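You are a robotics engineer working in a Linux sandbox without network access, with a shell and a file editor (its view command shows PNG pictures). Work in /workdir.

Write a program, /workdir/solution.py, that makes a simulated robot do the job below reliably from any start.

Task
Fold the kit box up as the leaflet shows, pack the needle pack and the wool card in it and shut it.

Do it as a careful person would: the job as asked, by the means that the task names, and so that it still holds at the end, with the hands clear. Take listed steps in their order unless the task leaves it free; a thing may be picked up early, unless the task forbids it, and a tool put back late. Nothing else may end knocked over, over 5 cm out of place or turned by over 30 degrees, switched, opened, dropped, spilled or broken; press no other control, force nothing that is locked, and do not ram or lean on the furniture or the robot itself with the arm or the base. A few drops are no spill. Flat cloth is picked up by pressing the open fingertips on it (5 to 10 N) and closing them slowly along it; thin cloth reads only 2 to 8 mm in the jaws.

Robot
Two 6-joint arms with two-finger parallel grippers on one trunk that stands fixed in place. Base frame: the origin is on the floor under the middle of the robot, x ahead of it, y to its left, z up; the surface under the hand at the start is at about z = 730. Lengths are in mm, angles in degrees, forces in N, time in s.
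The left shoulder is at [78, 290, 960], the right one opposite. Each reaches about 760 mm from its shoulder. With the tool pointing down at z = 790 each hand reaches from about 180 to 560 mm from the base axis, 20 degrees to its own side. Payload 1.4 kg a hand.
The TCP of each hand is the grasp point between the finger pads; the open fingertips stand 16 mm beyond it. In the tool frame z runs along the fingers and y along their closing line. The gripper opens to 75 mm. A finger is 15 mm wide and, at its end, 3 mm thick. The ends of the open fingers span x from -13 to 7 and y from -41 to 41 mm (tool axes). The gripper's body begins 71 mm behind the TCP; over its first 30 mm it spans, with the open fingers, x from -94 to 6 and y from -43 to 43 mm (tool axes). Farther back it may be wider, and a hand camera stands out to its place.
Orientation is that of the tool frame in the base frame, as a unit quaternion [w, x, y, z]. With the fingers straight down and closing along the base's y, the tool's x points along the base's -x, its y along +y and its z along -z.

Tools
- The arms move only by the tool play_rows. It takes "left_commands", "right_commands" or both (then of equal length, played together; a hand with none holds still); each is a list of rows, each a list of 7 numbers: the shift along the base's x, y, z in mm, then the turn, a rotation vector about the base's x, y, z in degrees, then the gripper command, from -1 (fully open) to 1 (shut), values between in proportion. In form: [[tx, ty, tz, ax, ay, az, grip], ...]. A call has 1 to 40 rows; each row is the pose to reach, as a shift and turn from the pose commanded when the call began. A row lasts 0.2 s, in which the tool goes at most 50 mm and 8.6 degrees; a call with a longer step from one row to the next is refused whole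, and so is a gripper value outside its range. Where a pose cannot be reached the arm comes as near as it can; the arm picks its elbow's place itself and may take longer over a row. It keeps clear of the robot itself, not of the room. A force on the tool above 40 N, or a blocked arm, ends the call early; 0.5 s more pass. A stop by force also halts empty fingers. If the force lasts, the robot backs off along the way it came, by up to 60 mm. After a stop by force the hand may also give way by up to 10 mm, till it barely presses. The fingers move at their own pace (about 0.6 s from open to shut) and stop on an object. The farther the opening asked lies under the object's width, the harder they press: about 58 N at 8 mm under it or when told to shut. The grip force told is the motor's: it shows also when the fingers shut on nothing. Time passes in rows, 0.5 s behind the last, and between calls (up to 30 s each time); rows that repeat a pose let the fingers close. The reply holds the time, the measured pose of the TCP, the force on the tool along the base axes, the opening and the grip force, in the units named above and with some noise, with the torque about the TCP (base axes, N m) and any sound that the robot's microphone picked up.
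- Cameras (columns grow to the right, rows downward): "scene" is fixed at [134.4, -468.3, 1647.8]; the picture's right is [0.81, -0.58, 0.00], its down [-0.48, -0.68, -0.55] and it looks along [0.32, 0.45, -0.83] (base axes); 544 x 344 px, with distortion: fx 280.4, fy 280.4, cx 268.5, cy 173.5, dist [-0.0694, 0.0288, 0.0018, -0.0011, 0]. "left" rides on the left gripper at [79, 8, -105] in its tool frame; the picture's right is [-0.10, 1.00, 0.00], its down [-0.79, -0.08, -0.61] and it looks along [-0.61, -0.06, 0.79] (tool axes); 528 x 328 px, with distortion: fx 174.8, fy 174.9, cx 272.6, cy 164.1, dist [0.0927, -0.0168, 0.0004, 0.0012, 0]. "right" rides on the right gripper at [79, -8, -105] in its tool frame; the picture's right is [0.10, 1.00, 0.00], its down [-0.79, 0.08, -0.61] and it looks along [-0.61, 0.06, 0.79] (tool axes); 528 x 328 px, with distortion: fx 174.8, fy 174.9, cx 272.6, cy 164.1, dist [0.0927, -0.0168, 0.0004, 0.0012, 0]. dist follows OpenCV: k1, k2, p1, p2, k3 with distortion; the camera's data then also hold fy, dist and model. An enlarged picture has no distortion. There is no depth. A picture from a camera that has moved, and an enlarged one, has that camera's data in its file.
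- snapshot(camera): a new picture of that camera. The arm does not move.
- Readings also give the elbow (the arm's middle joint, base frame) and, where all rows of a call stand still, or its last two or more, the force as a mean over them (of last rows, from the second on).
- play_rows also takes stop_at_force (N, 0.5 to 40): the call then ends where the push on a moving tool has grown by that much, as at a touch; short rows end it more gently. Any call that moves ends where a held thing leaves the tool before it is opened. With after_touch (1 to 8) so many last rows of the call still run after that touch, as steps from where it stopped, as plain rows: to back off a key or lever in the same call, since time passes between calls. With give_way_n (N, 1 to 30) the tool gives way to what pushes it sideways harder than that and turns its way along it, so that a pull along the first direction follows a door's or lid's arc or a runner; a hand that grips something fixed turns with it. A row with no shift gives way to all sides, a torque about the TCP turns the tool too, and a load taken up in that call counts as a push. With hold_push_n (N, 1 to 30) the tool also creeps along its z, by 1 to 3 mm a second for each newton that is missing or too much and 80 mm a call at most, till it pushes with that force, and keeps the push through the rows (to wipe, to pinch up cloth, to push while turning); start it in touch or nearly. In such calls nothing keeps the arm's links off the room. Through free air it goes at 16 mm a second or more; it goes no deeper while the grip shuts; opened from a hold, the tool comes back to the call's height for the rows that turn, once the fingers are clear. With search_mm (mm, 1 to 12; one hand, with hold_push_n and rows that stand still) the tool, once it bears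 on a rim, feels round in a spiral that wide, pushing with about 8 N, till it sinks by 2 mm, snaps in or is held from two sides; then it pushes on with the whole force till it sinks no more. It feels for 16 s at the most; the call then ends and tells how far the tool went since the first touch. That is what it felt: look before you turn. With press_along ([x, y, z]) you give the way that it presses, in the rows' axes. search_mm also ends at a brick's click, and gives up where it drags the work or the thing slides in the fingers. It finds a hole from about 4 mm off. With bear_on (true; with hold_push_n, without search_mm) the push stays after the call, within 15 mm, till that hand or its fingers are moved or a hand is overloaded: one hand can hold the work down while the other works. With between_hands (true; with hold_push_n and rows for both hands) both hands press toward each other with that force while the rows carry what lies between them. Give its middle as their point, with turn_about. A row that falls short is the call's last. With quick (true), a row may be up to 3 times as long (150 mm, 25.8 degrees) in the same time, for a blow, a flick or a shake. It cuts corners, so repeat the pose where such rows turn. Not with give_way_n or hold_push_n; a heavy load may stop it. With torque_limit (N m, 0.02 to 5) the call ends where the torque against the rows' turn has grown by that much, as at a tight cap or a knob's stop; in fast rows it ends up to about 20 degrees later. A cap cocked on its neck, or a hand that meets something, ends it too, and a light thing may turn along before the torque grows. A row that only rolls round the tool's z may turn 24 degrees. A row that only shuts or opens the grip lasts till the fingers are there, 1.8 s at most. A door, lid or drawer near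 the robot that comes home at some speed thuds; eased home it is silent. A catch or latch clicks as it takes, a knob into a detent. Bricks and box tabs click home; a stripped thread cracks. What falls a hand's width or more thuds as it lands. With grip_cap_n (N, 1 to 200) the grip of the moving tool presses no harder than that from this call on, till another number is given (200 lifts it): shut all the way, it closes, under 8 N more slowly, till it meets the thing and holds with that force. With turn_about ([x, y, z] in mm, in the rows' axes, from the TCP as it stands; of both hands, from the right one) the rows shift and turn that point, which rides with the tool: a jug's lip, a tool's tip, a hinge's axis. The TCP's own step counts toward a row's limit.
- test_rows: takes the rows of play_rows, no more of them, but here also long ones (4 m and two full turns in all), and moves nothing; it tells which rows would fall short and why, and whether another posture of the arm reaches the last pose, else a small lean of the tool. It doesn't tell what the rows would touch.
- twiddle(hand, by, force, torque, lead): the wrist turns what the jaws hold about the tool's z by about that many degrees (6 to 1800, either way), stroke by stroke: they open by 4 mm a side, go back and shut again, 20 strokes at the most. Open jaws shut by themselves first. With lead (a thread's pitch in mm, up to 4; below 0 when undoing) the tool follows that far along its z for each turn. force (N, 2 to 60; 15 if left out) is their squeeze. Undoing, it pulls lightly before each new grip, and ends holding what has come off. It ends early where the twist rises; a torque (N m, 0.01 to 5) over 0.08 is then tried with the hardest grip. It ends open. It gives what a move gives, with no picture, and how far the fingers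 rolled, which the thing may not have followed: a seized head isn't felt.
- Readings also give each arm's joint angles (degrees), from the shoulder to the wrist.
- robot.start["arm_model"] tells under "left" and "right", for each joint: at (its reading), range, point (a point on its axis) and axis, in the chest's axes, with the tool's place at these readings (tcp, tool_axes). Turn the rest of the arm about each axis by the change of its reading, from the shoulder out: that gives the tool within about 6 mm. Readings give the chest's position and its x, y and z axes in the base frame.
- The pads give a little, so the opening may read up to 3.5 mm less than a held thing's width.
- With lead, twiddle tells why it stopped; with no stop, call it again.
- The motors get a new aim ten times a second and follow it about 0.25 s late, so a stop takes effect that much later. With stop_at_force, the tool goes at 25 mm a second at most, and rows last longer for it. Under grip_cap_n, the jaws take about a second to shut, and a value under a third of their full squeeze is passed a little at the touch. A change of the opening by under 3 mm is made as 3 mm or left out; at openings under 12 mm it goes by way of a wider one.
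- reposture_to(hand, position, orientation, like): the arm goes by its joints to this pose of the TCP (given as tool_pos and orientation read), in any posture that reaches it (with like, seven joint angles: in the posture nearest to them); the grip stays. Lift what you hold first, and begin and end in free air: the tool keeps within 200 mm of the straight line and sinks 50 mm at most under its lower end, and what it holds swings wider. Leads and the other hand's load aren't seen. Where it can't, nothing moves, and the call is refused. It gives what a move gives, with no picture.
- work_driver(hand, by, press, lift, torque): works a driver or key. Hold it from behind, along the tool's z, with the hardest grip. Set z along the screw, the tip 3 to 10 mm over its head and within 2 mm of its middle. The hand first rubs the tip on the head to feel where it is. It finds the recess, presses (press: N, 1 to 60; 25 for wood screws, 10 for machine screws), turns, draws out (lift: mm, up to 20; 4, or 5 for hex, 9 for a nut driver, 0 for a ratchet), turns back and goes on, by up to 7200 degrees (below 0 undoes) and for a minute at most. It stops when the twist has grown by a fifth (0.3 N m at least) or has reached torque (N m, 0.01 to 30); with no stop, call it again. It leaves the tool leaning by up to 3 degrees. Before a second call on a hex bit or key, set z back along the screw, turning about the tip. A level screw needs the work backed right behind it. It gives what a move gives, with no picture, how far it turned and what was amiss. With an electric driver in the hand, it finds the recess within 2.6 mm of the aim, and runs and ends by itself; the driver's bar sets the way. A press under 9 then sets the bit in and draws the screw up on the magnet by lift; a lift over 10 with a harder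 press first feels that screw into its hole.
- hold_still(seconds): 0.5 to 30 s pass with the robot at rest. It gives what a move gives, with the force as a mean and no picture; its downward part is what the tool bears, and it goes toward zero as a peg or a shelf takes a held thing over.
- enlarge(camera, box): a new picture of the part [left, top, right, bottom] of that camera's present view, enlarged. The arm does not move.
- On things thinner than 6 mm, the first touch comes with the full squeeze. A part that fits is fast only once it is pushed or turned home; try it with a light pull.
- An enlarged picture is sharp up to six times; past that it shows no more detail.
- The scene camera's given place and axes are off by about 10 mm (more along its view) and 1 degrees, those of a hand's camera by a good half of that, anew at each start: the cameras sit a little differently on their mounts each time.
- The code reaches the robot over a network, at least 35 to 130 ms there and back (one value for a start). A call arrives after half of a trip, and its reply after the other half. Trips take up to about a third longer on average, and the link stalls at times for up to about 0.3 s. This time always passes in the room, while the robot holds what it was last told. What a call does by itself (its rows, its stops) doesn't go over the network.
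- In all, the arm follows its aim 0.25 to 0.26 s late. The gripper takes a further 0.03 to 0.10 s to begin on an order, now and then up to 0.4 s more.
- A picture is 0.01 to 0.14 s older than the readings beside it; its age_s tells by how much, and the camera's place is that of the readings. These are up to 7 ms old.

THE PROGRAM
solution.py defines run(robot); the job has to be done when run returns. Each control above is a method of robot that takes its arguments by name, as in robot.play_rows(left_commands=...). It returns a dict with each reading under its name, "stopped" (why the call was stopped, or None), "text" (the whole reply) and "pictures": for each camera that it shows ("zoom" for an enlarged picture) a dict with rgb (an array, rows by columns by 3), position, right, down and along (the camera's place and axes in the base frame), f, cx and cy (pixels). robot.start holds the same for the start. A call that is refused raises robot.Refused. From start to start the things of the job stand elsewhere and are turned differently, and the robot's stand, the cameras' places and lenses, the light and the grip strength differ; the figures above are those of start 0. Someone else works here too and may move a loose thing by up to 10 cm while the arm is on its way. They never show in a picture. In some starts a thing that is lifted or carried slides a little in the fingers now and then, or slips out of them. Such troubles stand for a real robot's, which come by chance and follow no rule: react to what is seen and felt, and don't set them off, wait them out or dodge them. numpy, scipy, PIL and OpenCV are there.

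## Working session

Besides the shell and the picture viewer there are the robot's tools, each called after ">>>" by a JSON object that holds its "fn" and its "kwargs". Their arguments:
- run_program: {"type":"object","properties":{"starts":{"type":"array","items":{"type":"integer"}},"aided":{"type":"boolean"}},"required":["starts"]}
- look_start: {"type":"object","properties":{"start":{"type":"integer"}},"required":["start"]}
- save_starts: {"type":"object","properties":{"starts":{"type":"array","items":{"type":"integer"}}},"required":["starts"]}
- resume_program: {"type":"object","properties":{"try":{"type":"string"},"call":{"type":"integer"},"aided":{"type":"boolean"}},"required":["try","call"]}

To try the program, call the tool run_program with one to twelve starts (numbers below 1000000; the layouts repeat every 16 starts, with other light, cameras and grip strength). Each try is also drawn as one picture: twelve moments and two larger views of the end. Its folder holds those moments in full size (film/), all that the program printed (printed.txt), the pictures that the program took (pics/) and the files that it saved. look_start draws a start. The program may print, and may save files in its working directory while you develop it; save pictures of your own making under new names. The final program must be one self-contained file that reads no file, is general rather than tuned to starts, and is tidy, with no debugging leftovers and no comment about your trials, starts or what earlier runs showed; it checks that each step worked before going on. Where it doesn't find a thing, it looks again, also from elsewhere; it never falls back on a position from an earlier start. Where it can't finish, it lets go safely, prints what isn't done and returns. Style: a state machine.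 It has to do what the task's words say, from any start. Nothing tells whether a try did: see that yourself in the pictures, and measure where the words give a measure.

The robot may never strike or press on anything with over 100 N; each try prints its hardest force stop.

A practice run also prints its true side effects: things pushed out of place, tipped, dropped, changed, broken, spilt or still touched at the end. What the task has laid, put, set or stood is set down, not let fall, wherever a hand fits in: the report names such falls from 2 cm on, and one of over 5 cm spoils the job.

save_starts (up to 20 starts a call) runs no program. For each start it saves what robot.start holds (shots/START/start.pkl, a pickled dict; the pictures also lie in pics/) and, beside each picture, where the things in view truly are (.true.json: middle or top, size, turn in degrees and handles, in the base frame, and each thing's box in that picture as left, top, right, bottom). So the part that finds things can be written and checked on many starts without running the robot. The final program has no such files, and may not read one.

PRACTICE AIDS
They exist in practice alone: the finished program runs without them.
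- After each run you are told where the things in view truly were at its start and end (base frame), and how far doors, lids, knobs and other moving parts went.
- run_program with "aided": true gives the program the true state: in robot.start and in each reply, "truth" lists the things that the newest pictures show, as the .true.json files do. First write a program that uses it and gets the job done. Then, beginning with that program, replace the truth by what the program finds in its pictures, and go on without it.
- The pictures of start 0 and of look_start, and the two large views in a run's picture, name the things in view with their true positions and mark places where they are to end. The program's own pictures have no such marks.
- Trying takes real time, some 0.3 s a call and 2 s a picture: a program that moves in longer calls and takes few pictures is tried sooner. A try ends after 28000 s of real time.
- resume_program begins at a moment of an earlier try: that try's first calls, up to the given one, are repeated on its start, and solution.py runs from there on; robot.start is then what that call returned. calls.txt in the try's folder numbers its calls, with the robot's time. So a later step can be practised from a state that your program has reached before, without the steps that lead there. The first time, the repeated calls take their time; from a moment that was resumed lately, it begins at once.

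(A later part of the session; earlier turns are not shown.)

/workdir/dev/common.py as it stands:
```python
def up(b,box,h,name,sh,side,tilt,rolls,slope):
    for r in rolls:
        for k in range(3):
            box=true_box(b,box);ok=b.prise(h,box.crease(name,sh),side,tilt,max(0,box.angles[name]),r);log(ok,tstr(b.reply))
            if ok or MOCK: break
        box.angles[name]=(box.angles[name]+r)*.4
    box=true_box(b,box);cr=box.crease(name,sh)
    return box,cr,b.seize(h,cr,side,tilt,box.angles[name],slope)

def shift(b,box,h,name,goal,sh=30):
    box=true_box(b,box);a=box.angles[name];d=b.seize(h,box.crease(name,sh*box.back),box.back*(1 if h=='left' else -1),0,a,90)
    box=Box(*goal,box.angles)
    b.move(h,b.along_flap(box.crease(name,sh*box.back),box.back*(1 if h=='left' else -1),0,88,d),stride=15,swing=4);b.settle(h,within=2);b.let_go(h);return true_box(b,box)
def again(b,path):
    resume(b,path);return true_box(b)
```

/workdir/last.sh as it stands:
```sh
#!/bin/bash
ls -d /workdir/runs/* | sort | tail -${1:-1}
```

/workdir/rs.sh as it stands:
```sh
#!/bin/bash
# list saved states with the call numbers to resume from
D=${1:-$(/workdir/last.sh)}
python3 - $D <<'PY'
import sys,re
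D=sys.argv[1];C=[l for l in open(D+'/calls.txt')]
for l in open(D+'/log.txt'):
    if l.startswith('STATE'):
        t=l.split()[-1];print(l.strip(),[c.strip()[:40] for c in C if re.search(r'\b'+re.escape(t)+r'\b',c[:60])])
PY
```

```bash
cd /workdir && ls && wc -l src/*.py dev/common.py && cat go.sh lg.sh && cat src/a_geom.py
```

```text
__pycache__
cal.pkl
cal2.pkl
dev
geo.py
go.sh
last.sh
lg.sh
log.txt
mk.sh
mock.py
mont.py
pics
rs.sh
runs
shots
solution.py
src
start0
t.py
t2.py
t3.py
t4.py
t5.py
t6.py
t7.py
v
  137 src/a_geom.py
  185 src/b_arm.py
  105 src/c_box.py
   64 src/dev.py
  245 src/e_ops.py
   15 dev/common.py
  751 total
#!/bin/bash
cd /workdir; ./mk.sh src/a_geom.py src/b_arm.py src/c_box.py src/e_ops.py src/dev.py dev/common.py $1 && python3 mock.py ${2:-15} 2>&1 | tail -${3:-12}
#!/bin/bash
# log of last run, optionally without some angle names: lg.sh 'lbe|rbe'
cd /workdir; sed -E "s/ (${1:-xxx})=[-0-9.]+//g; s/\[ +/[/g; s/ +/ /g" $(./last.sh)/log.txt; ./rs.sh | sed 's/ s play_rows//'
import re

import cv2
import numpy as np
from scipy.ndimage import map_coordinates
from scipy.optimize import least_squares
from scipy.spatial.transform import Rotation

X, Y, Z = np.eye(3)
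DOWN = np.diag([-1.0, 1.0, -1.0])
TABLE = 730.0
HANDS = ("left", "right")


class Trouble(Exception):
    """A step cannot be done or has not worked."""


# ---------------------------------------------------------------- geometry

def vec(*values):
    return np.array(values, float)


def unit(v):
    return np.asarray(v, float) / np.linalg.norm(v)


def turn(rotvec):
    """Rotation matrix of a rotation vector in degrees."""
    x, y, z = np.radians(rotvec)
    angle = np.sqrt(x * x + y * y + z * z)
    if angle < 1e-12:
        return np.eye(3)
    k = np.array([[0, -z, y], [z, 0, -x], [-y, x, 0]]) / angle
    return np.eye(3) + np.sin(angle) * k + (1 - np.cos(angle)) * k @ k


def rotvec(R):
    return np.degrees(Rotation.from_matrix(R).as_rotvec())


def tool_axes(along, camera_side):
    """Tool orientation with the fingers along one direction and the camera's side toward another."""
    z = unit(along)
    x = unit(camera_side - z * (camera_side @ z))
    return np.column_stack([x, np.cross(z, x), z])


def cosd(angle):
    return np.cos(np.radians(angle))


def sind(angle):
    return np.sin(np.radians(angle))


def heading(angle):
    return vec(np.cos(np.radians(angle)), np.sin(np.radians(angle)), 0)


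def wrapped(angle):
    return (angle + 180) % 360 - 180


# ---------------------------------------------------------------- arm kinematics

JOINT_RANGE = vec([-148, 173], [-88, 118], [2, 175], [-88, 88], [2, 178], [-118, 118])
UPPER_ARM, FOREARM, FOREARM_BEND, WRIST_LINK = 264.0, 252.24, 13.76, 73.5
WRIST_IN_TOOL = vec(-44, 0, -166.5)
STIFFNESS = vec(70, 68, 68, 9.6, 9.6, 9.6)          # N m per radian
FRICTION_LAG = vec(0.15, 0.65, 0.55, 0.4, 0.38, 0.35)  # degrees
BASE_PLAY = 0.13                                   # degrees, in the first joint


def arm_foot(hand):
    return vec(60, 300 if hand == "left" else -300, 960)


def forward(hand, q):
    """Tool pose and the points shoulder, elbow, first and second wrist joint."""
    sign = -1 if hand == "left" else 1
    out = heading(sign * q[0])

    def link(angle):
        return out * np.sin(np.radians(angle)) + Z * np.cos(np.radians(angle))

    pitch = q[1] + q[2] + q[3]
    shoulder = arm_foot(hand) + 20 * out
    elbow = shoulder + UPPER_ARM * link(q[1])
    wrist = elbow + FOREARM * link(q[1] + q[2] - FOREARM_BEND)
    centre = wrist + WRIST_LINK * link(pitch)
    axis = link(pitch - 90)
    R = np.column_stack([-axis, vec(-out[1], out[0], 0), link(pitch)])
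    R = turn(axis * sign * (90 - q[4])) @ R @ turn(Z * sign * q[5])
    return centre - R @ WRIST_IN_TOOL, R, (shoulder, elbow, wrist, centre)


def inverse(hand, p, R):
    """Joint angles for a tool pose, and the room left to the nearest limit (degrees or mm)."""
    sign = -1 if hand == "left" else 1
    centre = p + R @ WRIST_IN_TOOL - arm_foot(hand)
    swing = np.degrees(np.arctan2(centre[1], centre[0]))
    out = heading(swing)

    def link(angle):
        return out * np.sin(np.radians(angle)) + Z * np.cos(np.radians(angle))

    z = R[:, 2]
    pitch = np.degrees(np.arctan2(z @ out, z[2])) % 360
    wrist = centre - WRIST_LINK * link(pitch) - 20 * out
    reach = np.linalg.norm(wrist)
    bend = np.arccos(np.clip((reach ** 2 - UPPER_ARM ** 2 - FOREARM ** 2) / (2 * UPPER_ARM * FOREARM), -1, 1))
    q2 = np.degrees(np.arctan2(wrist @ out, wrist[2])
                    - np.arctan2(FOREARM * np.sin(bend), UPPER_ARM + FOREARM * np.cos(bend)))
    q3 = np.degrees(bend) + FOREARM_BEND
    axis = link(pitch - 90)
    side = np.degrees(np.arctan2(np.cross(link(pitch), z) @ axis, link(pitch) @ z))
    roll = (turn(axis * side) @ np.column_stack([-axis, vec(-out[1], out[0], 0), link(pitch)])).T @ R
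    q = vec(sign * swing, q2, q3, pitch - q2 - q3, 90 - sign * side,
            sign * np.degrees(np.arctan2(roll[1, 0], roll[0, 0])))
    return q, min(np.min(q - JOINT_RANGE[:, 0]), np.min(JOINT_RANGE[:, 1] - q), UPPER_ARM + FOREARM - reach)


def torques(hand, q, point, force):
    """Joint torques (N m) with which a point of the tool exerts a force."""
    def place(angles):
        p, R, _ = forward(hand, angles)
        return p + R @ point

    here = place(q)
    return vec(*[(place(q + 0.01 * e) - here) @ force for e in np.eye(6)]) / np.radians(0.01) / 1000


def read_pose(reply, hand):
    w, x, y, z = reply[hand + "_orientation"]
    return vec(*reply[hand + "_tool_pos"]), Rotation.from_quat([x, y, z, w]).as_matrix()
```

```bash
cd /workdir && cat src/b_arm.py src/c_box.py
```

```text
# ---------------------------------------------------------------- motion

TIP = vec(0, 0, 16)
OPEN = 75.0


class Aim:
    """A true pose for one point of the tool, an opening, and a force to exert with that point."""

    def __init__(self, place, R, width=None, point=TIP, force=(0, 0, 0)):
        self.place, self.R, self.width = np.asarray(place, float), R, width
        self.point, self.force = np.asarray(point, float), np.asarray(force, float)

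    @property
    def tcp(self):
        return self.place - self.R @ self.point

    def but(self, shift=(0, 0, 0), **changes):
        new = Aim(**{**vars(self), **changes})
        new.place = new.place + shift
        return new

    def about(self, point):
        return self.but(place=self.tcp + self.R @ point, point=point)

    def steps_to(self, goal, stride, swing):
        start = self.about(goal.point)
        rotation = rotvec(goal.R @ start.R.T)
        count = int(np.ceil(max(np.linalg.norm(goal.place - start.place) / stride, np.linalg.norm(rotation) / swing,
                                np.linalg.norm(goal.force - start.force) / 5, 1e-6)))
        width = start.width if goal.width is None else goal.width
        return [Aim(start.place + (goal.place - start.place) * t, turn(rotation * t) @ start.R, width, goal.point,
                    start.force + (goal.force - start.force) * t) for t in np.arange(1, count + 1) / count]


class Arm:
    """One arm: how its readings relate to the truth, and what it was last told."""

    def __init__(self, hand, reply):
        self.hand = hand
        self.errors = np.zeros(18)   # joint zeros, the foot's shift and turn, the camera's shift and turn
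        self.command = read_pose(reply, hand)
        self.q = inverse(hand, *self.command)[0]
        self.play = 0.0
        self.drift = np.zeros(6)
        self.trim = np.zeros(6)
        self.read(reply)
        self.aim = Aim(*self.pose(), self.width, np.zeros(3))

    def read(self, reply):
        self.reading = read_pose(reply, self.hand)
        q = inverse(self.hand, *self.reading)[0]
        self.play = np.clip(self.play + (q[0] - self.q[0]) / BASE_PLAY, -1, 1)
        self.q, self.width = q, float(reply[self.hand + "_width"])
        self.force = vec(*reply.get(self.hand + "_mean force", reply[self.hand + "_force"]))

    def true_pose(self, q, play, errors):
        p, R, _ = forward(self.hand, q + errors[:6] - BASE_PLAY * play * np.eye(6)[0])
        foot, tilt = arm_foot(self.hand), turn(errors[9:12])
        return foot + errors[6:9] + tilt @ (p - foot), tilt @ R

    def pose(self):
        return self.true_pose(self.q, self.play, self.errors)

    def place(self, point=TIP):
        p, R = self.pose()
        return p + R @ point

    def joints(self, aim):
        foot, tilt = arm_foot(self.hand), turn(self.errors[9:12])
        q, room = inverse(self.hand, foot + tilt.T @ (aim.tcp - foot - self.errors[6:9]), tilt.T @ aim.R)
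        q = q - self.errors[:6]
        return q, min(room, np.min(q - JOINT_RANGE[:, 0]), np.min(JOINT_RANGE[:, 1] - q))

    def room(self, aims):
        return min(self.joints(aim)[1] for aim in aims)

    def path(self, aims, stride=30, swing=6):
        steps = [self.aim]
        for aim in aims:
            steps += steps[-1].steps_to(aim, stride, swing)
        return steps[1:]

    def order(self, aim):
        """The pose to command so that friction and the soft joints leave the tool at the aim."""
        q = self.joints(aim)[0]
        self.drift = np.clip(self.drift + (q - self.joints(self.aim)[0]) / 0.15, -1, 1)
        self.aim = aim
        lead = FRICTION_LAG * self.drift + self.trim
        lead[0] += BASE_PLAY * self.drift[0]
        if aim.force.any():
            lead += np.degrees(torques(self.hand, q, aim.point, aim.force) / STIFFNESS)
        return forward(self.hand, q + lead)[:2]

    def miss(self):
        p, R = self.pose()
        return self.aim.place - p - R @ self.aim.point, rotvec(self.aim.R @ R.T)

    def correct(self):
        lag = self.joints(self.aim)[0] - self.q
        lag[0] += BASE_PLAY * self.play
        off = abs(lag) > vec(0.07, 0.08, 0.1, 0.2, 0.2, 0.3)
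        self.drift[off] = np.sign(lag[off])
        self.trim[off] = np.clip(self.trim + lag, -2.5, 2.5)[off]


class Body:
    """Both arms, moved along true poses."""

    def __init__(self, robot):
        self.robot = robot
        self.arms = {hand: Arm(hand, robot.start) for hand in HANDS}
        self.reply = robot.start
        self.carrying = False

    def take(self, reply):
        self.reply = reply
        for arm in self.arms.values():
            arm.read(reply)
        return reply

    def move(self, hand, *aims, **options):
        return self.move_both({hand: aims}, **options)

    def move_both(self, aims, stride=30, swing=6, **options):
        """Play the ways; False if the robot stopped on them."""
        paths = {hand: self.arms[hand].path(way, stride, swing) for hand, way in aims.items()}
        for hand, path in paths.items():
            if self.arms[hand].room(path) < 0.5:
                log([(a.place, self.arms[hand].joints(a)[0]) for a in path if self.arms[hand].room([a]) < .5][0])
                raise Trouble(f"the {hand} hand cannot reach a pose that it needs")
        count = max(map(len, paths.values()))
        for first in range(0, count, 20):
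            if not self.play({hand: [path[min(i, len(path) - 1)] for i in range(first, min(first + 20, count))]
                              for hand, path in paths.items()}, options):
                return False
        return True

    def play(self, paths, options):
        arms = [self.arms[hand] for hand in paths]
        poses, steps_done = [[arm.command for arm in arms]], []
        rows = {arm.hand + "_commands": [] for arm in arms}
        for index, aims in enumerate(zip(*paths.values())):
            goals = [arm.order(aim) for arm, aim in zip(arms, aims)]
            steps = [(p - p0, rotvec(R @ R0.T)) for (p0, R0), (p, R) in zip(poses[-1], goals)]
            parts = 1 + int(max(max(np.linalg.norm(d) / 48, np.linalg.norm(r) / 8.4) for d, r in steps))
            for t in np.arange(1, parts + 1) / parts:
                steps_done.append(index)
                for arm, (p0, R0), (d, r) in zip(arms, poses[-1], steps):
                    row = [*(p0 + d * t - arm.command[0]), *rotvec(turn(r * t) @ R0 @ arm.command[1].T),
                           np.clip(1 - 2 * arm.aim.width / OPEN, -1, 1)]
                    rows[arm.hand + "_commands"].append([float(v) for v in row])
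            poses.append(goals)
        reply = self.take(self.robot.play_rows(**rows, **options))
        stopped = reply["stopped"] or ""
        short = "approached as far as" in reply["text"]
        for arm, goal in zip(arms, poses[-1]):
            arm.command = arm.reading if stopped or short else goal
        if "left the tool" in stopped and not self.carrying:
            row = re.search(r"row (\d+)", stopped)
            first = steps_done[min(int(row.group(1)), len(steps_done)) - 1] if row else -1
            return self.play({hand: path[first:] for hand, path in paths.items()}, options)
        if stopped or short:
            for arm in arms:
                arm.aim = Aim(*arm.pose(), arm.aim.width, np.zeros(3))
                arm.drift[:] = arm.trim[:] = 0
        return not (stopped or short)

    def settle(self, *hands, within=1.0):
        """Work off what the tool trails its aim by, in free air."""
        for _ in range(4):
            late = [self.arms[hand] for hand in hands
                    if any(np.linalg.norm(m) > within * k for m, k in zip(self.arms[hand].miss(), (1, 0.8)))]
            if not late:
                return
            for arm in late:
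                arm.correct()
            self.play({arm.hand: [arm.aim] for arm in late}, {})

    def grip(self, hand, width, cap=None):
        options = {} if cap is None else {"grip_cap_n": cap}
        self.move(hand, self.arms[hand].aim.but(width=width), **options)
        return self.arms[hand].width


# ---------------------------------------------------------------- the box

CARD = 3.0


def mirrored(outline):
    return [(-u, v) for u, v in outline[::-1]]


_SIDE = [(86.5, -73.4), (137.5, -73.4), (137.5, 73.4), (86.5, 73.4)]
_FRONT_EAR = [(89.8, -132.3), (126, -132.3), (135.7, -113), (135.7, -73.4), (89.8, -73.4)]
_BACK_EAR = [(90, 73.4), (136, 73.4), (136, 111.3), (125.7, 131), (90, 131)]
_WING = [(82, 133.5), (83.3, 133.5), (91.3, 135.4), (99.5, 141), (107.6, 150.4), (116.6, 163.8), (125.3, 180.3),
         (125.6, 246.6), (82, 263.4)]
_INNER = [(30, -182), (32, -184.9), (63.5, -184.9), (65, -182), (80.5, -182), (83.8, -134.5)]

# name: parent, a point on the crease, the way out from the crease, outline; all on the flat blank,
# with u across it and v toward the lid
PANELS = {
    "floor": (None, (0, 0), (0, 1), [(-86.5, -76.5), (86.5, -76.5), (86.5, 76.5), (-86.5, 76.5)]),
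    "left side": ("floor", (-86.5, 0), (-1, 0), mirrored(_SIDE)),
    "right side": ("floor", (86.5, 0), (1, 0), _SIDE),
    "left front ear": ("left side", (-113, -73.4), (0, -1), mirrored(_FRONT_EAR)),
    "right front ear": ("right side", (113, -73.4), (0, -1), _FRONT_EAR),
    "left back ear": ("left side", (-113, 73.4), (0, 1), mirrored(_BACK_EAR)),
    "right back ear": ("right side", (113, 73.4), (0, 1), _BACK_EAR),
    "front wall": ("floor", (0, -76.5), (0, -1), [(-88.2, -127.5), (88.2, -127.5), (88.2, -76.5), (-88.2, -76.5)]),
    "wall top": ("front wall", (0, -127.5), (0, -1),
                 [(-84.2, -134.5), (84.2, -134.5), (84.2, -127.5), (-84.2, -127.5)]),
    "inner wall": ("wall top", (0, -134.5), (0, -1), _INNER + mirrored(_INNER)),
    "back wall": ("floor", (0, 76.5), (0, 1), [(-86.5, 76.5), (86.5, 76.5), (86.5, 127.5), (-86.5, 127.5)]),
    "lid": ("back wall", (0, 127.5), (0, 1), [(-83.3, 127.5), (83.3, 127.5), (83.3, 270.5), (-83.3, 270.5)]),
    "left lid wing": ("lid", (-82, 213), (-1, 0), mirrored(_WING)),
    "right lid wing": ("lid", (82, 213), (1, 0), _WING),
    "lid flap": ("lid", (0, 270.5), (0, 1), [(-77.4, 270.5), (77.4, 270.5), (66, 312.5), (-66, 312.5)]),
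}
CREASES = list(PANELS)[1:]


class Crease:
    """A crease in space: a point on it, the way its flap would lie unfolded, and its parent's inner normal."""

    def __init__(self, point, out, up, length, angle):
        self.point, self.out, self.up, self.length, self.angle = point, out, up, length, angle

    def radial(self, angle):
        return self.out * cosd(angle) + self.up * sind(angle)

    def normal(self, angle):
        return self.up * cosd(angle) - self.out * sind(angle)

    def at(self, angle, radius):
        return self.point + radius * self.radial(angle)

    def angle_of(self, place):
        return np.degrees(np.arctan2((place - self.point) @ self.up, (place - self.point) @ self.out)) % 360


class Box:
    """Where the blank lies and how far each crease is folded."""

    def __init__(self, x, y, yaw, angles=None):
        self.x, self.y, self.yaw = x, y, yaw
        self.angles = dict(angles or {name: 0.0 for name in CREASES})

    def but(self, angles):
        return Box(self.x, self.y, self.yaw, {**self.angles, **angles})

    @property
    def back(self):
        return heading(self.yaw + 90)

    @property
    def away(self):
        return heading(self.yaw) * np.sign(cosd(self.yaw))

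    def place(self, away, back, up=0.0):
        return vec(self.x, self.y, TABLE + up) + away * self.away + back * self.back

    def frames(self):
        """For each panel the turn and shift that take flat blank points (u, v, 0) into the base frame."""
        frames = {}
        for name, (parent, point, (du, dv), _) in PANELS.items():
            if parent is None:
                frames[name] = turn(Z * self.yaw), vec(self.x, self.y, TABLE + CARD / 2)
                continue
            R, t = frames[parent]
            fold, pivot = turn(vec(dv, -du, 0) * self.angles[name]), vec(*point, 0)
            frames[name] = R @ fold, t + R @ (pivot - fold @ pivot)
        return frames

    def crease(self, name, shift=(0, 0, 0)):
        parent, point, out, outline = PANELS[name]
        R, t = self.frames()[parent]
        length = 47.5 if name == "inner wall" else max((vec(*corner) - point) @ out for corner in outline)
        return Crease(t + R @ vec(*point, 0) + shift, R @ vec(*out, 0), R[:, 2], length, self.angles[name])

    def flap(self, name, shift=(0, 0, 0)):
        """A level crease, with its flap's angle counted from the table."""
        crease, out = self.crease(name, shift), turn(Z * self.yaw) @ vec(*PANELS[name][2], 0)
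        radial = crease.radial(crease.angle)
        slope = (np.degrees(np.arctan2(radial[2], radial @ out)) + 30) % 360 - 30
        return Crease(crease.point, out, Z, crease.length, slope)
```

```bash
cd /workdir && cat src/e_ops.py src/dev.py dev/common.py
```

```text
# ---------------------------------------------------------------- handling the card

def fingertip(R, toward, width):
    """The tool point at the end of the pad of the finger that lies toward a direction."""
    return vec(0, np.sign(R[:, 1] @ toward) * width / 2, 16)


def leaning(camera_side, lean, toward=None):
    """The tool pointing down, with its wrist leant toward a direction (by default the camera's side)."""
    toward = camera_side if toward is None else toward
    return turn(np.cross(Z, toward) * lean) @ tool_axes(-Z, camera_side)


def astride(crease, roll, tilt, camera_side):
    """The tool with its jaws across a crease, leant out over the flap by roll and along the crease by tilt."""
    along = np.cross(Z, crease.out)
    return turn(along * roll) @ leaning(along * np.sign(along @ camera_side), tilt)


def lowest(R, width):
    """The lowest corner of the fingertips."""
    return min((vec(x, y, 16) for x in (-6, 6) for y in (-width / 2 - 3, width / 2 + 3)), key=lambda p: R[2] @ p)


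def bulk(hand, aim):
    """Balls (x, y, z, radius) that cover the hand and the forearm."""
    half = aim.width / 2
    tool = [(x, side * y, z, radius) for side in (1, -1) for x, y, z, radius in (
        (0, half + 2, 10, 7), (-10, half + 4, -12, 16), (-14, half + 10, -48, 22), (-50, half + 10, -48, 22),
        (-18, 25, -86, 30), (-70, 25, -86, 32))]
    tool = vec(*tool, (-44, 0, -125, 38), (79, 0, -105, 25), (40, 0, -100, 12))
    tool[:, :3] = aim.tcp + tool[:, :3] @ aim.R.T
    _, elbow, wrist, centre = forward(hand, inverse(hand, aim.tcp, aim.R)[0])[2]
    return vec(*tool, (*centre, 70), (*wrist, 68), *[(*(wrist + (elbow - wrist) * t), 50) for t in (0.3, 0.6, 1)])


def gap(one, two):
    return np.min(np.linalg.norm(one[:, None, :3] - two[:, :3], axis=2) - one[:, None, 3] - two[:, 3])


def other(hand):
    return HANDS[1 - HANDS.index(hand)]


class Hands(Body):
    def travel(self, hand, aim, height=TABLE + 110):
        """Up, across by the joints, and down to an aim."""
        arm = self.arms[hand]
        arm.trim[:] = 0
        here = arm.aim.about(aim.point).but(force=(0, 0, 0))
        start, end = (a.but(Z * max(0, height - a.place[2])) for a in (here, aim))
        q0, q1 = arm.joints(start)[0], arm.joints(end)[0]
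        way = [start]
        for t in np.linspace(0, 1, int(abs(q1 - q0).max() / 12) + 2)[1:-1]:
            step = Aim(*arm.true_pose(q0 + (q1 - q0) * t, 0, arm.errors), aim.width, np.zeros(3)).about(aim.point)
            way.append(step.but(Z * max(0, min(start.place[2], end.place[2]) - step.place[2])))
        self.move(hand, *way, end, aim, stride=40, swing=7)

    def press(self, hand, aim, force):
        """Come down on the card and bear on it."""
        self.travel(hand, aim.but(8 * Z))
        self.settle(hand, within=2)
        self.move(hand, aim.but(-3 * Z), aim.but(force=-force * Z), stride=6)

    def lift(self, hand, by=40):
        arm = self.arms[hand]
        self.move(hand, arm.aim.but(force=(0, 0, 0)), arm.aim.but(by * Z, force=(0, 0, 0)))

    def work(self, hand, *aims, stride=10, swing=6, **options):
        """Move one hand while the other, which holds the box down, takes up its push."""
        hold, path = self.arms[other(hand)].aim, self.arms[hand].path(aims, stride, swing)
        counter = [hold.but(force=(*-0.7 * aim.force[:2], hold.force[2])) for aim in path]
        return self.move_both({hand: path, other(hand): counter}, stride=50, swing=9, **options)

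    def best_hold(self, hand, places, work):
        """The way to bear on one of these places that keeps the hand farthest from the other one's work."""
        busy = np.vstack([bulk(other(hand), aim) for aim in work])
        home = np.degrees(np.arctan2(*(arm_foot(hand) - places[0])[1::-1]))
        options = []
        for place in places:
            for side in range(-90, 91, 30):
                for lean in (0, 15, 30):
                    R = leaning(heading(home + side), lean)
                    aim = Aim(place, R, 0, vec(6 * (lean > 0), 0, 16))
                    room = self.arms[hand].room([aim, aim.but(90 * Z)])
                    if room > 8:
                        options.append((min(gap(bulk(hand, aim), busy), 60) + 0.3 * min(room, 30), aim))
        score, aim = max(options, key=lambda option: option[0])
        log('hold', hand, round(score), (aim.place - self.c0) @ self.B, aim.R[:, 2])
        return aim

    def prise(self, hand, crease, side, tilt, start, roll, wait=1):
        """Pinch a low flap between its edge and its crease, and roll it up. True if it came along."""
        arm = self.arms[hand]
        inward, corner = -crease.out, vec(6 * np.sign(tilt), 0, 0)
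        span = crease.length * cosd(start) + 6
        R = astride(crease, 3, tilt, side)
        inner = Aim(crease.point + 8 * inward + CARD / 2 * Z, R, span + 10, fingertip(R, inward, span + 10) + corner)
        self.travel(hand, inner.but(6 * Z), TABLE + 25 + crease.length * sind(start))
        self.settle(hand, within=1.2)
        self.move(hand, inner.but(-3 * Z), inner.but(force=-2 * Z), stride=6)
        self.move(hand, arm.aim.about(TIP + corner).but(width=span, force=-2 * Z), grip_cap_n=16)
        pivot = arm.aim.about(fingertip(R, inward, span - 4) + corner).but(force=-24 * Z)
        self.move(hand, pivot.about(TIP + corner))
        before = self.grip(hand, 0)
        self.move(hand, pivot.but(R=astride(crease, -roll, tilt, side), width=0))
        self.take(self.robot.hold_still(seconds=wait))
        rep(self, hand, f'rolled from {before}')
        held = arm.width > before - 10
        self.move(hand, arm.aim.but(force=-3 * Z), arm.aim.but(6 * Z, force=(0, 0, 0), width=OPEN))
        self.move(hand, inner.but(45 * Z, width=OPEN))
        return held

    def along_flap(self, crease, side, tilt, angle, depth, width=0, force=(0, 0, 0)):
        return Aim(crease.at(angle, crease.length - depth), astride(crease, 90 - angle, tilt, side), width,
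                   TIP + vec(6 * np.sign(tilt), 0, 0), force)

    def seize(self, hand, crease, side, tilt, start, slope, depth=22):
        """Take a flap by its faces, which turns it to the slope of the fingers. Gives how deep it is held."""
        arm = self.arms[hand]
        edge = crease.at(start, crease.length) - CARD / 2 * crease.normal(start)
        along, across = crease.radial(slope), crease.normal(slope)
        reach = (edge - crease.point) @ along
        overlap = min(max(depth - crease.length + reach, 15), (edge[2] - TABLE - 2) / sind(slope))
        half = overlap * np.tan(np.radians(slope - start)) / 2
        first = self.along_flap(crease, side, tilt, slope, depth).but(
            place=edge - overlap * along + half * across, width=2 * abs(half) + 22)
        self.travel(hand, first.but((overlap + 8) * along), edge[2] + 15)
        self.settle(hand, within=2)
        self.move(hand, first, stride=12)
        self.settle(hand, within=1.2)
        self.grip(hand, 0, cap=20)
        rep(self, hand, 'closed')
        depth = overlap
        if arm.width < 5:
            depth = crease.length - (arm.place(first.point)[2] - crease.point[2]) / sind(slope)
            depth = np.clip(depth, overlap - 4, overlap + 12)
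        self.move(hand, self.along_flap(crease, side, tilt, slope, depth), stride=10, grip_cap_n=200)
        rep(self, hand, f'seized {depth:.0f}')
        return depth

    def twist(self, hand, crease, side, tilt, depth, start, end, force=2):
        angles = np.linspace(start, end, int(abs(end - start) / 6) + 2)[1:]
        self.move(hand, *[self.along_flap(crease, side, tilt, angle, depth, force=-force * Z) for angle in angles])
        rep(self, hand, f'twisted {end}')

    def let_go(self, hand, width=30, by=45):
        arm = self.arms[hand]
        self.move(hand, arm.aim.but(force=(0, 0, 0), width=width))
        self.move(hand, arm.aim.but(-by * arm.aim.R[:, 2]))
        log('  free', tstr(self.reply))

    def wait(self, seconds):
        while seconds > 0:
            self.take(self.robot.hold_still(seconds=min(seconds, 30)))
            seconds -= 30

    def ear_way(self, hand, box, name, end=146):
        """The poses that take an ear from above and turn it in, with the camera on the side that suits the arm."""
        side, start = PANELS[name][0], box.angles[name]
        box = box.but({side: np.clip(box.angles[side], 80, 87)})
        crease, axis = box.crease(name), box.crease(side).radial(box.angles[side])
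        ways = []
        for ahead in range(0, 61, 10):
            for facing, radius in ((-1, 31), (1, 45)):
                way = [Aim(crease.at(angle, radius) + 6 * axis, tool_axes(-axis, facing * crease.radial(angle)), 0)
                       for angle in np.linspace(start + ahead, end, 16)]
                aside = max(0, crease.length * sind(ahead) - 22)
                ways.append([way[0].but(-aside * crease.normal(start + ahead), width=min(40 + ahead, OPEN))] + way)
        return max(ways, key=lambda way: min(self.arms[hand].room(way), 4))

    def fold_ear(self, hand, way, wait):
        self.travel(hand, way[0].but(-28 * way[0].R[:, 2]), TABLE + 75)
        self.settle(hand, within=2)
        self.move(hand, way[0], stride=14)
        self.move(hand, way[1].but(width=12))
        self.grip(hand, 0, cap=30)
        rep(self, hand, 'ear closed')
        self.move(hand, *way[1:], swing=8)
        self.wait(wait)
        rep(self, hand, 'ear in')
        turned = [np.linalg.norm(rotvec(aim.R @ way[-1].R.T)) for aim in way]
        self.move(hand, *[aim for aim, angle in zip(way[::-1], turned[::-1]) if angle < 63], swing=8)
        self.let_go(hand, 20, 35)

    def follow(self, hand, flaps, side, tilt, depth, force=2):
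        self.move(hand, *[self.along_flap(flap, side, tilt, flap.angle, depth, force=-force * Z) for flap in flaps])
        rep(self, hand, f'followed {flaps[-1].angle:.0f}')

    def pull_way(self, box, shift, depth, slope):
        """Holding the inner wall, draw the front wall up against the ears."""
        way, start = [], box.angles["front wall"]
        for t in np.linspace(0, 1, 13)[1:]:
            angle = start + (90 - start) * t
            folded = box.but({"front wall": angle})
            inner = folded.flap("inner wall", shift)
            R = astride(inner, (90 - slope) * (1 - t) - 10 * t, 0, -box.away)
            wall = folded.flap("front wall")
            way.append(Aim(inner.point, R, 0, TIP + (inner.length - depth) * Z,
                           (0.5 + 4.3 * t) * wall.normal(angle) - 3.5 * (1 - t) * wall.radial(angle)))
        return way

    def roll_over(self, box, shift):
        """The ways that cup the hinge and carry it over the ears, and that squeeze the inner wall home."""
        rest, slope = box.angles["front wall"], box.flap("inner wall").angle
        inward, way = box.back, []

        def touches(front, total, low, high):
            folded = box.but({"front wall": front, "wall top": 10, "inner wall": total - front - 10})
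            wall, inner = folded.flap("front wall", shift), folded.flap("inner wall", shift)
            return (wall.at(front, low) - CARD / 2 * wall.normal(front),
                    inner.at(total, high) - CARD / 2 * inner.normal(total), inner)

        for t in np.linspace(0, 1, 7):
            total = slope + (152 - slope) * t
            _, touch, inner = touches(rest + (60 - rest) * t, total, 0, 28 + 3 * t)
            R = astride(inner, 45, 0, -box.away)
            way.append(Aim(touch, R, 42, fingertip(R, inward, 44), 1.8 * t * inner.normal(total)))
        for front, push in ((68, 2), (76, 3.3), (84, 4.5)):
            touch, _, inner = touches(front, 165, 36, 0)
            way.append(Aim(touch, R, 42, fingertip(R, -inward, 42), push * inward - 1.5 * Z))
        squeeze = []
        for front, total, push, down in ((84, 180, 4, 3), (84, 200, 4.6, 3.5), (84, 220, 5.2, 3.5), (85, 240, 5.8, 3),
                                         (86, 255, 6.2, 2)):
            back, touch, inner = touches(front, total, 34, 28)
            across = touch - back
            lean = max(0, np.degrees(np.arctan2(across[2], across @ inward)))
            squeeze.append(Aim((back + touch) / 2, astride(inner, lean, 0, -box.away), np.linalg.norm(across),
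                               force=push * inward - down * Z))
        return way, squeeze

    def sweep_way(self, flap, side, end, depth=11):
        """With the back of the shut fingers, turn a standing flap over by its edge, then by its face."""
        R, way = astride(flap, 0, 0, side), []
        for angle in np.linspace(flap.angle, end, 14):
            if angle < 90:
                point, radius = fingertip(R, -flap.out, 10) - depth * Z, flap.length
            else:
                point, radius = fingertip(R, -flap.out, 7), flap.length - depth
            moment = min(4 * (angle - flap.angle), 35 + 1.65 * angle)
            way.append(Aim(flap.at(angle, radius) - CARD / 2 * flap.normal(angle), R, 0, point,
                           moment / radius * flap.normal(angle)))
        return way


import pickle,os
from PIL import Image
np.set_printoptions(precision=1,suppress=True,linewidth=220)
_LOG=open('log.txt','w')
def log(*a): print(*a,file=_LOG,flush=True)
def things(r):
    t=r.get('truth',[]);t=t['things'] if isinstance(t,dict) else t
    return {x['name']:x for x in t}
def tstr(r):
    T=things(r);k=T.get('kit box',{})
    return f"{[int(x) for x in k.get('centre',[])]} {k.get('yaw')} t{k.get('tilt')} "+' '.join(''.join(w[0] for w in n.split()[2:])+'='+str(x['now']) for n,x in sorted(T.items()) if 'now' in x and abs(x['now'])>2.5)
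_take=Body.take
def take(s,r):
    odd=[l for l in r['text'].split('\n') if l and not l.startswith(('time_s','left_','right_','chest ','left joints allow','right joints allow','taken','stops so far'))]
    if odd or r.get('stopped'): log('NOTE',r.get('stopped'),[o[:150] for o in odd if not o.startswith('stopped')])
    if getattr(s,'strict',True) and 'approached as far' in r['text']: raise Trouble('short')
    return _take(s,r)
Body.take=take
def keep(b,name,r,key):
    p=r['pictures'][key];Image.fromarray(p['rgb']).save(name+'.png')
    pickle.dump({'pic':p,'truth':r.get('truth'),'arms':{h:dict(vars(a),aim=None) for h,a in b.arms.items()}},open(name+'.pkl','wb'));b.seen=r;return r
def snap(b,cam,name): return keep(b,name,b.robot.snapshot(camera=cam),cam)
def proj(c,P):
    Q=(np.asarray(P,float)-c['position'])@np.array([c['right'],c['down'],c['along']]).T
    return Q[:2]/Q[2]*c['f']+[c['cx'],c['cy']],Q[2]
def zoomat(b,P,half,name):
    if not hasattr(b,'scene'): b.scene=b.robot.snapshot(camera='scene')['pictures']['scene']
    c=b.scene;(u,v),d=proj(c,P);h=half*c['f']/d;H,W=c['rgb'].shape[:2]
    return keep(b,name,b.robot.enlarge(camera='scene',box=[int(x) for x in(max(0,u-h*1.58),max(0,v-h),min(W,u+h*1.58),min(H,v+h))]),'zoom')
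def tbox(b,r=None):
    k=things(r or b.reply).get('kit box')
    if k: b.c0=vec(*k['centre'][:2],TABLE);b.B=turn(Z*k['yaw'])
def rep(b,h,tag=''):
    a=b.arms[h];m=a.miss()
    log(tag,h[0],'at',(a.place(a.aim.point)-b.c0)@b.B,'miss',m[0]@b.B,m[1]@b.B,'F',a.force@b.B,'w',a.width,'|',tstr(b.reply))
def save_state(b,name,extra=None):
    pickle.dump(dict(b.reply),open(name+'.reply','wb'))
    pickle.dump(({h:dict(vars(a),aim=vars(a.aim)) for h,a in b.arms.items()},extra),open(name+'.state','wb'));log('STATE',name,'t',b.reply['time_s'])
def load_state(b,path):
    d,extra=pickle.load(open(path,'rb'))
    for h,v in d.items(): vars(b.arms[h]).update(v);b.arms[h].aim=Aim(**v['aim'])
    return extra
def resume(b,path):
    extra=load_state(b,'/workdir/runs/'+path+'.state');tbox(b,b.robot.start);return extra
MOCK=os.getcwd()=='/tmp/mk'
def true_box(b,old=None):
    if MOCK and old: return old
    T=things(b.reply);k=T['kit box'];box=Box(k['centre'][0],k['centre'][1],k['yaw'],old.angles if old else None)
    for n in CREASES:
        if 'kit box '+n in T: box.angles[n]=T['kit box '+n]['now']
    tbox(b);return box
def start15(robot):
    b=Hands(robot);tbox(b,robot.start)
    C=pickle.load(open('/workdir/cal2.pkl','rb'))
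    for h in HANDS: b.arms[h].errors=C['runs/009_start15/',h];b.arms[h].aim=Aim(*b.arms[h].pose(),75,np.zeros(3))
    return b
def exerted(arm):
    """force from joint deflection"""
    qc=inverse(arm.hand,*arm.command)[0];t=np.radians(qc-arm.q-FRICTION_LAG*arm.drift)*STIFFNESS
    J=np.array([torques(arm.hand,arm.q,arm.aim.point,e) for e in np.eye(3)]).T
    w=np.array([1,.4,.4,2,2,2.])
    return np.linalg.lstsq(J*w[:,None],t*w,rcond=None)[0]
def up(b,box,h,name,sh,side,tilt,rolls,slope):
    for r in rolls:
        for k in range(3):
            box=true_box(b,box);ok=b.prise(h,box.crease(name,sh),side,tilt,max(0,box.angles[name]),r);log(ok,tstr(b.reply))
            if ok or MOCK: break
        box.angles[name]=(box.angles[name]+r)*.4
    box=true_box(b,box);cr=box.crease(name,sh)
    return box,cr,b.seize(h,cr,side,tilt,box.angles[name],slope)

def shift(b,box,h,name,goal,sh=30):
    box=true_box(b,box);a=box.angles[name];d=b.seize(h,box.crease(name,sh*box.back),box.back*(1 if h=='left' else -1),0,a,90)
    box=Box(*goal,box.angles)
    b.move(h,b.along_flap(box.crease(name,sh*box.back),box.back*(1 if h=='left' else -1),0,88,d),stride=15,swing=4);b.settle(h,within=2);b.let_go(h);return true_box(b,box)
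def again(b,path):
    resume(b,path);return true_box(b)
```

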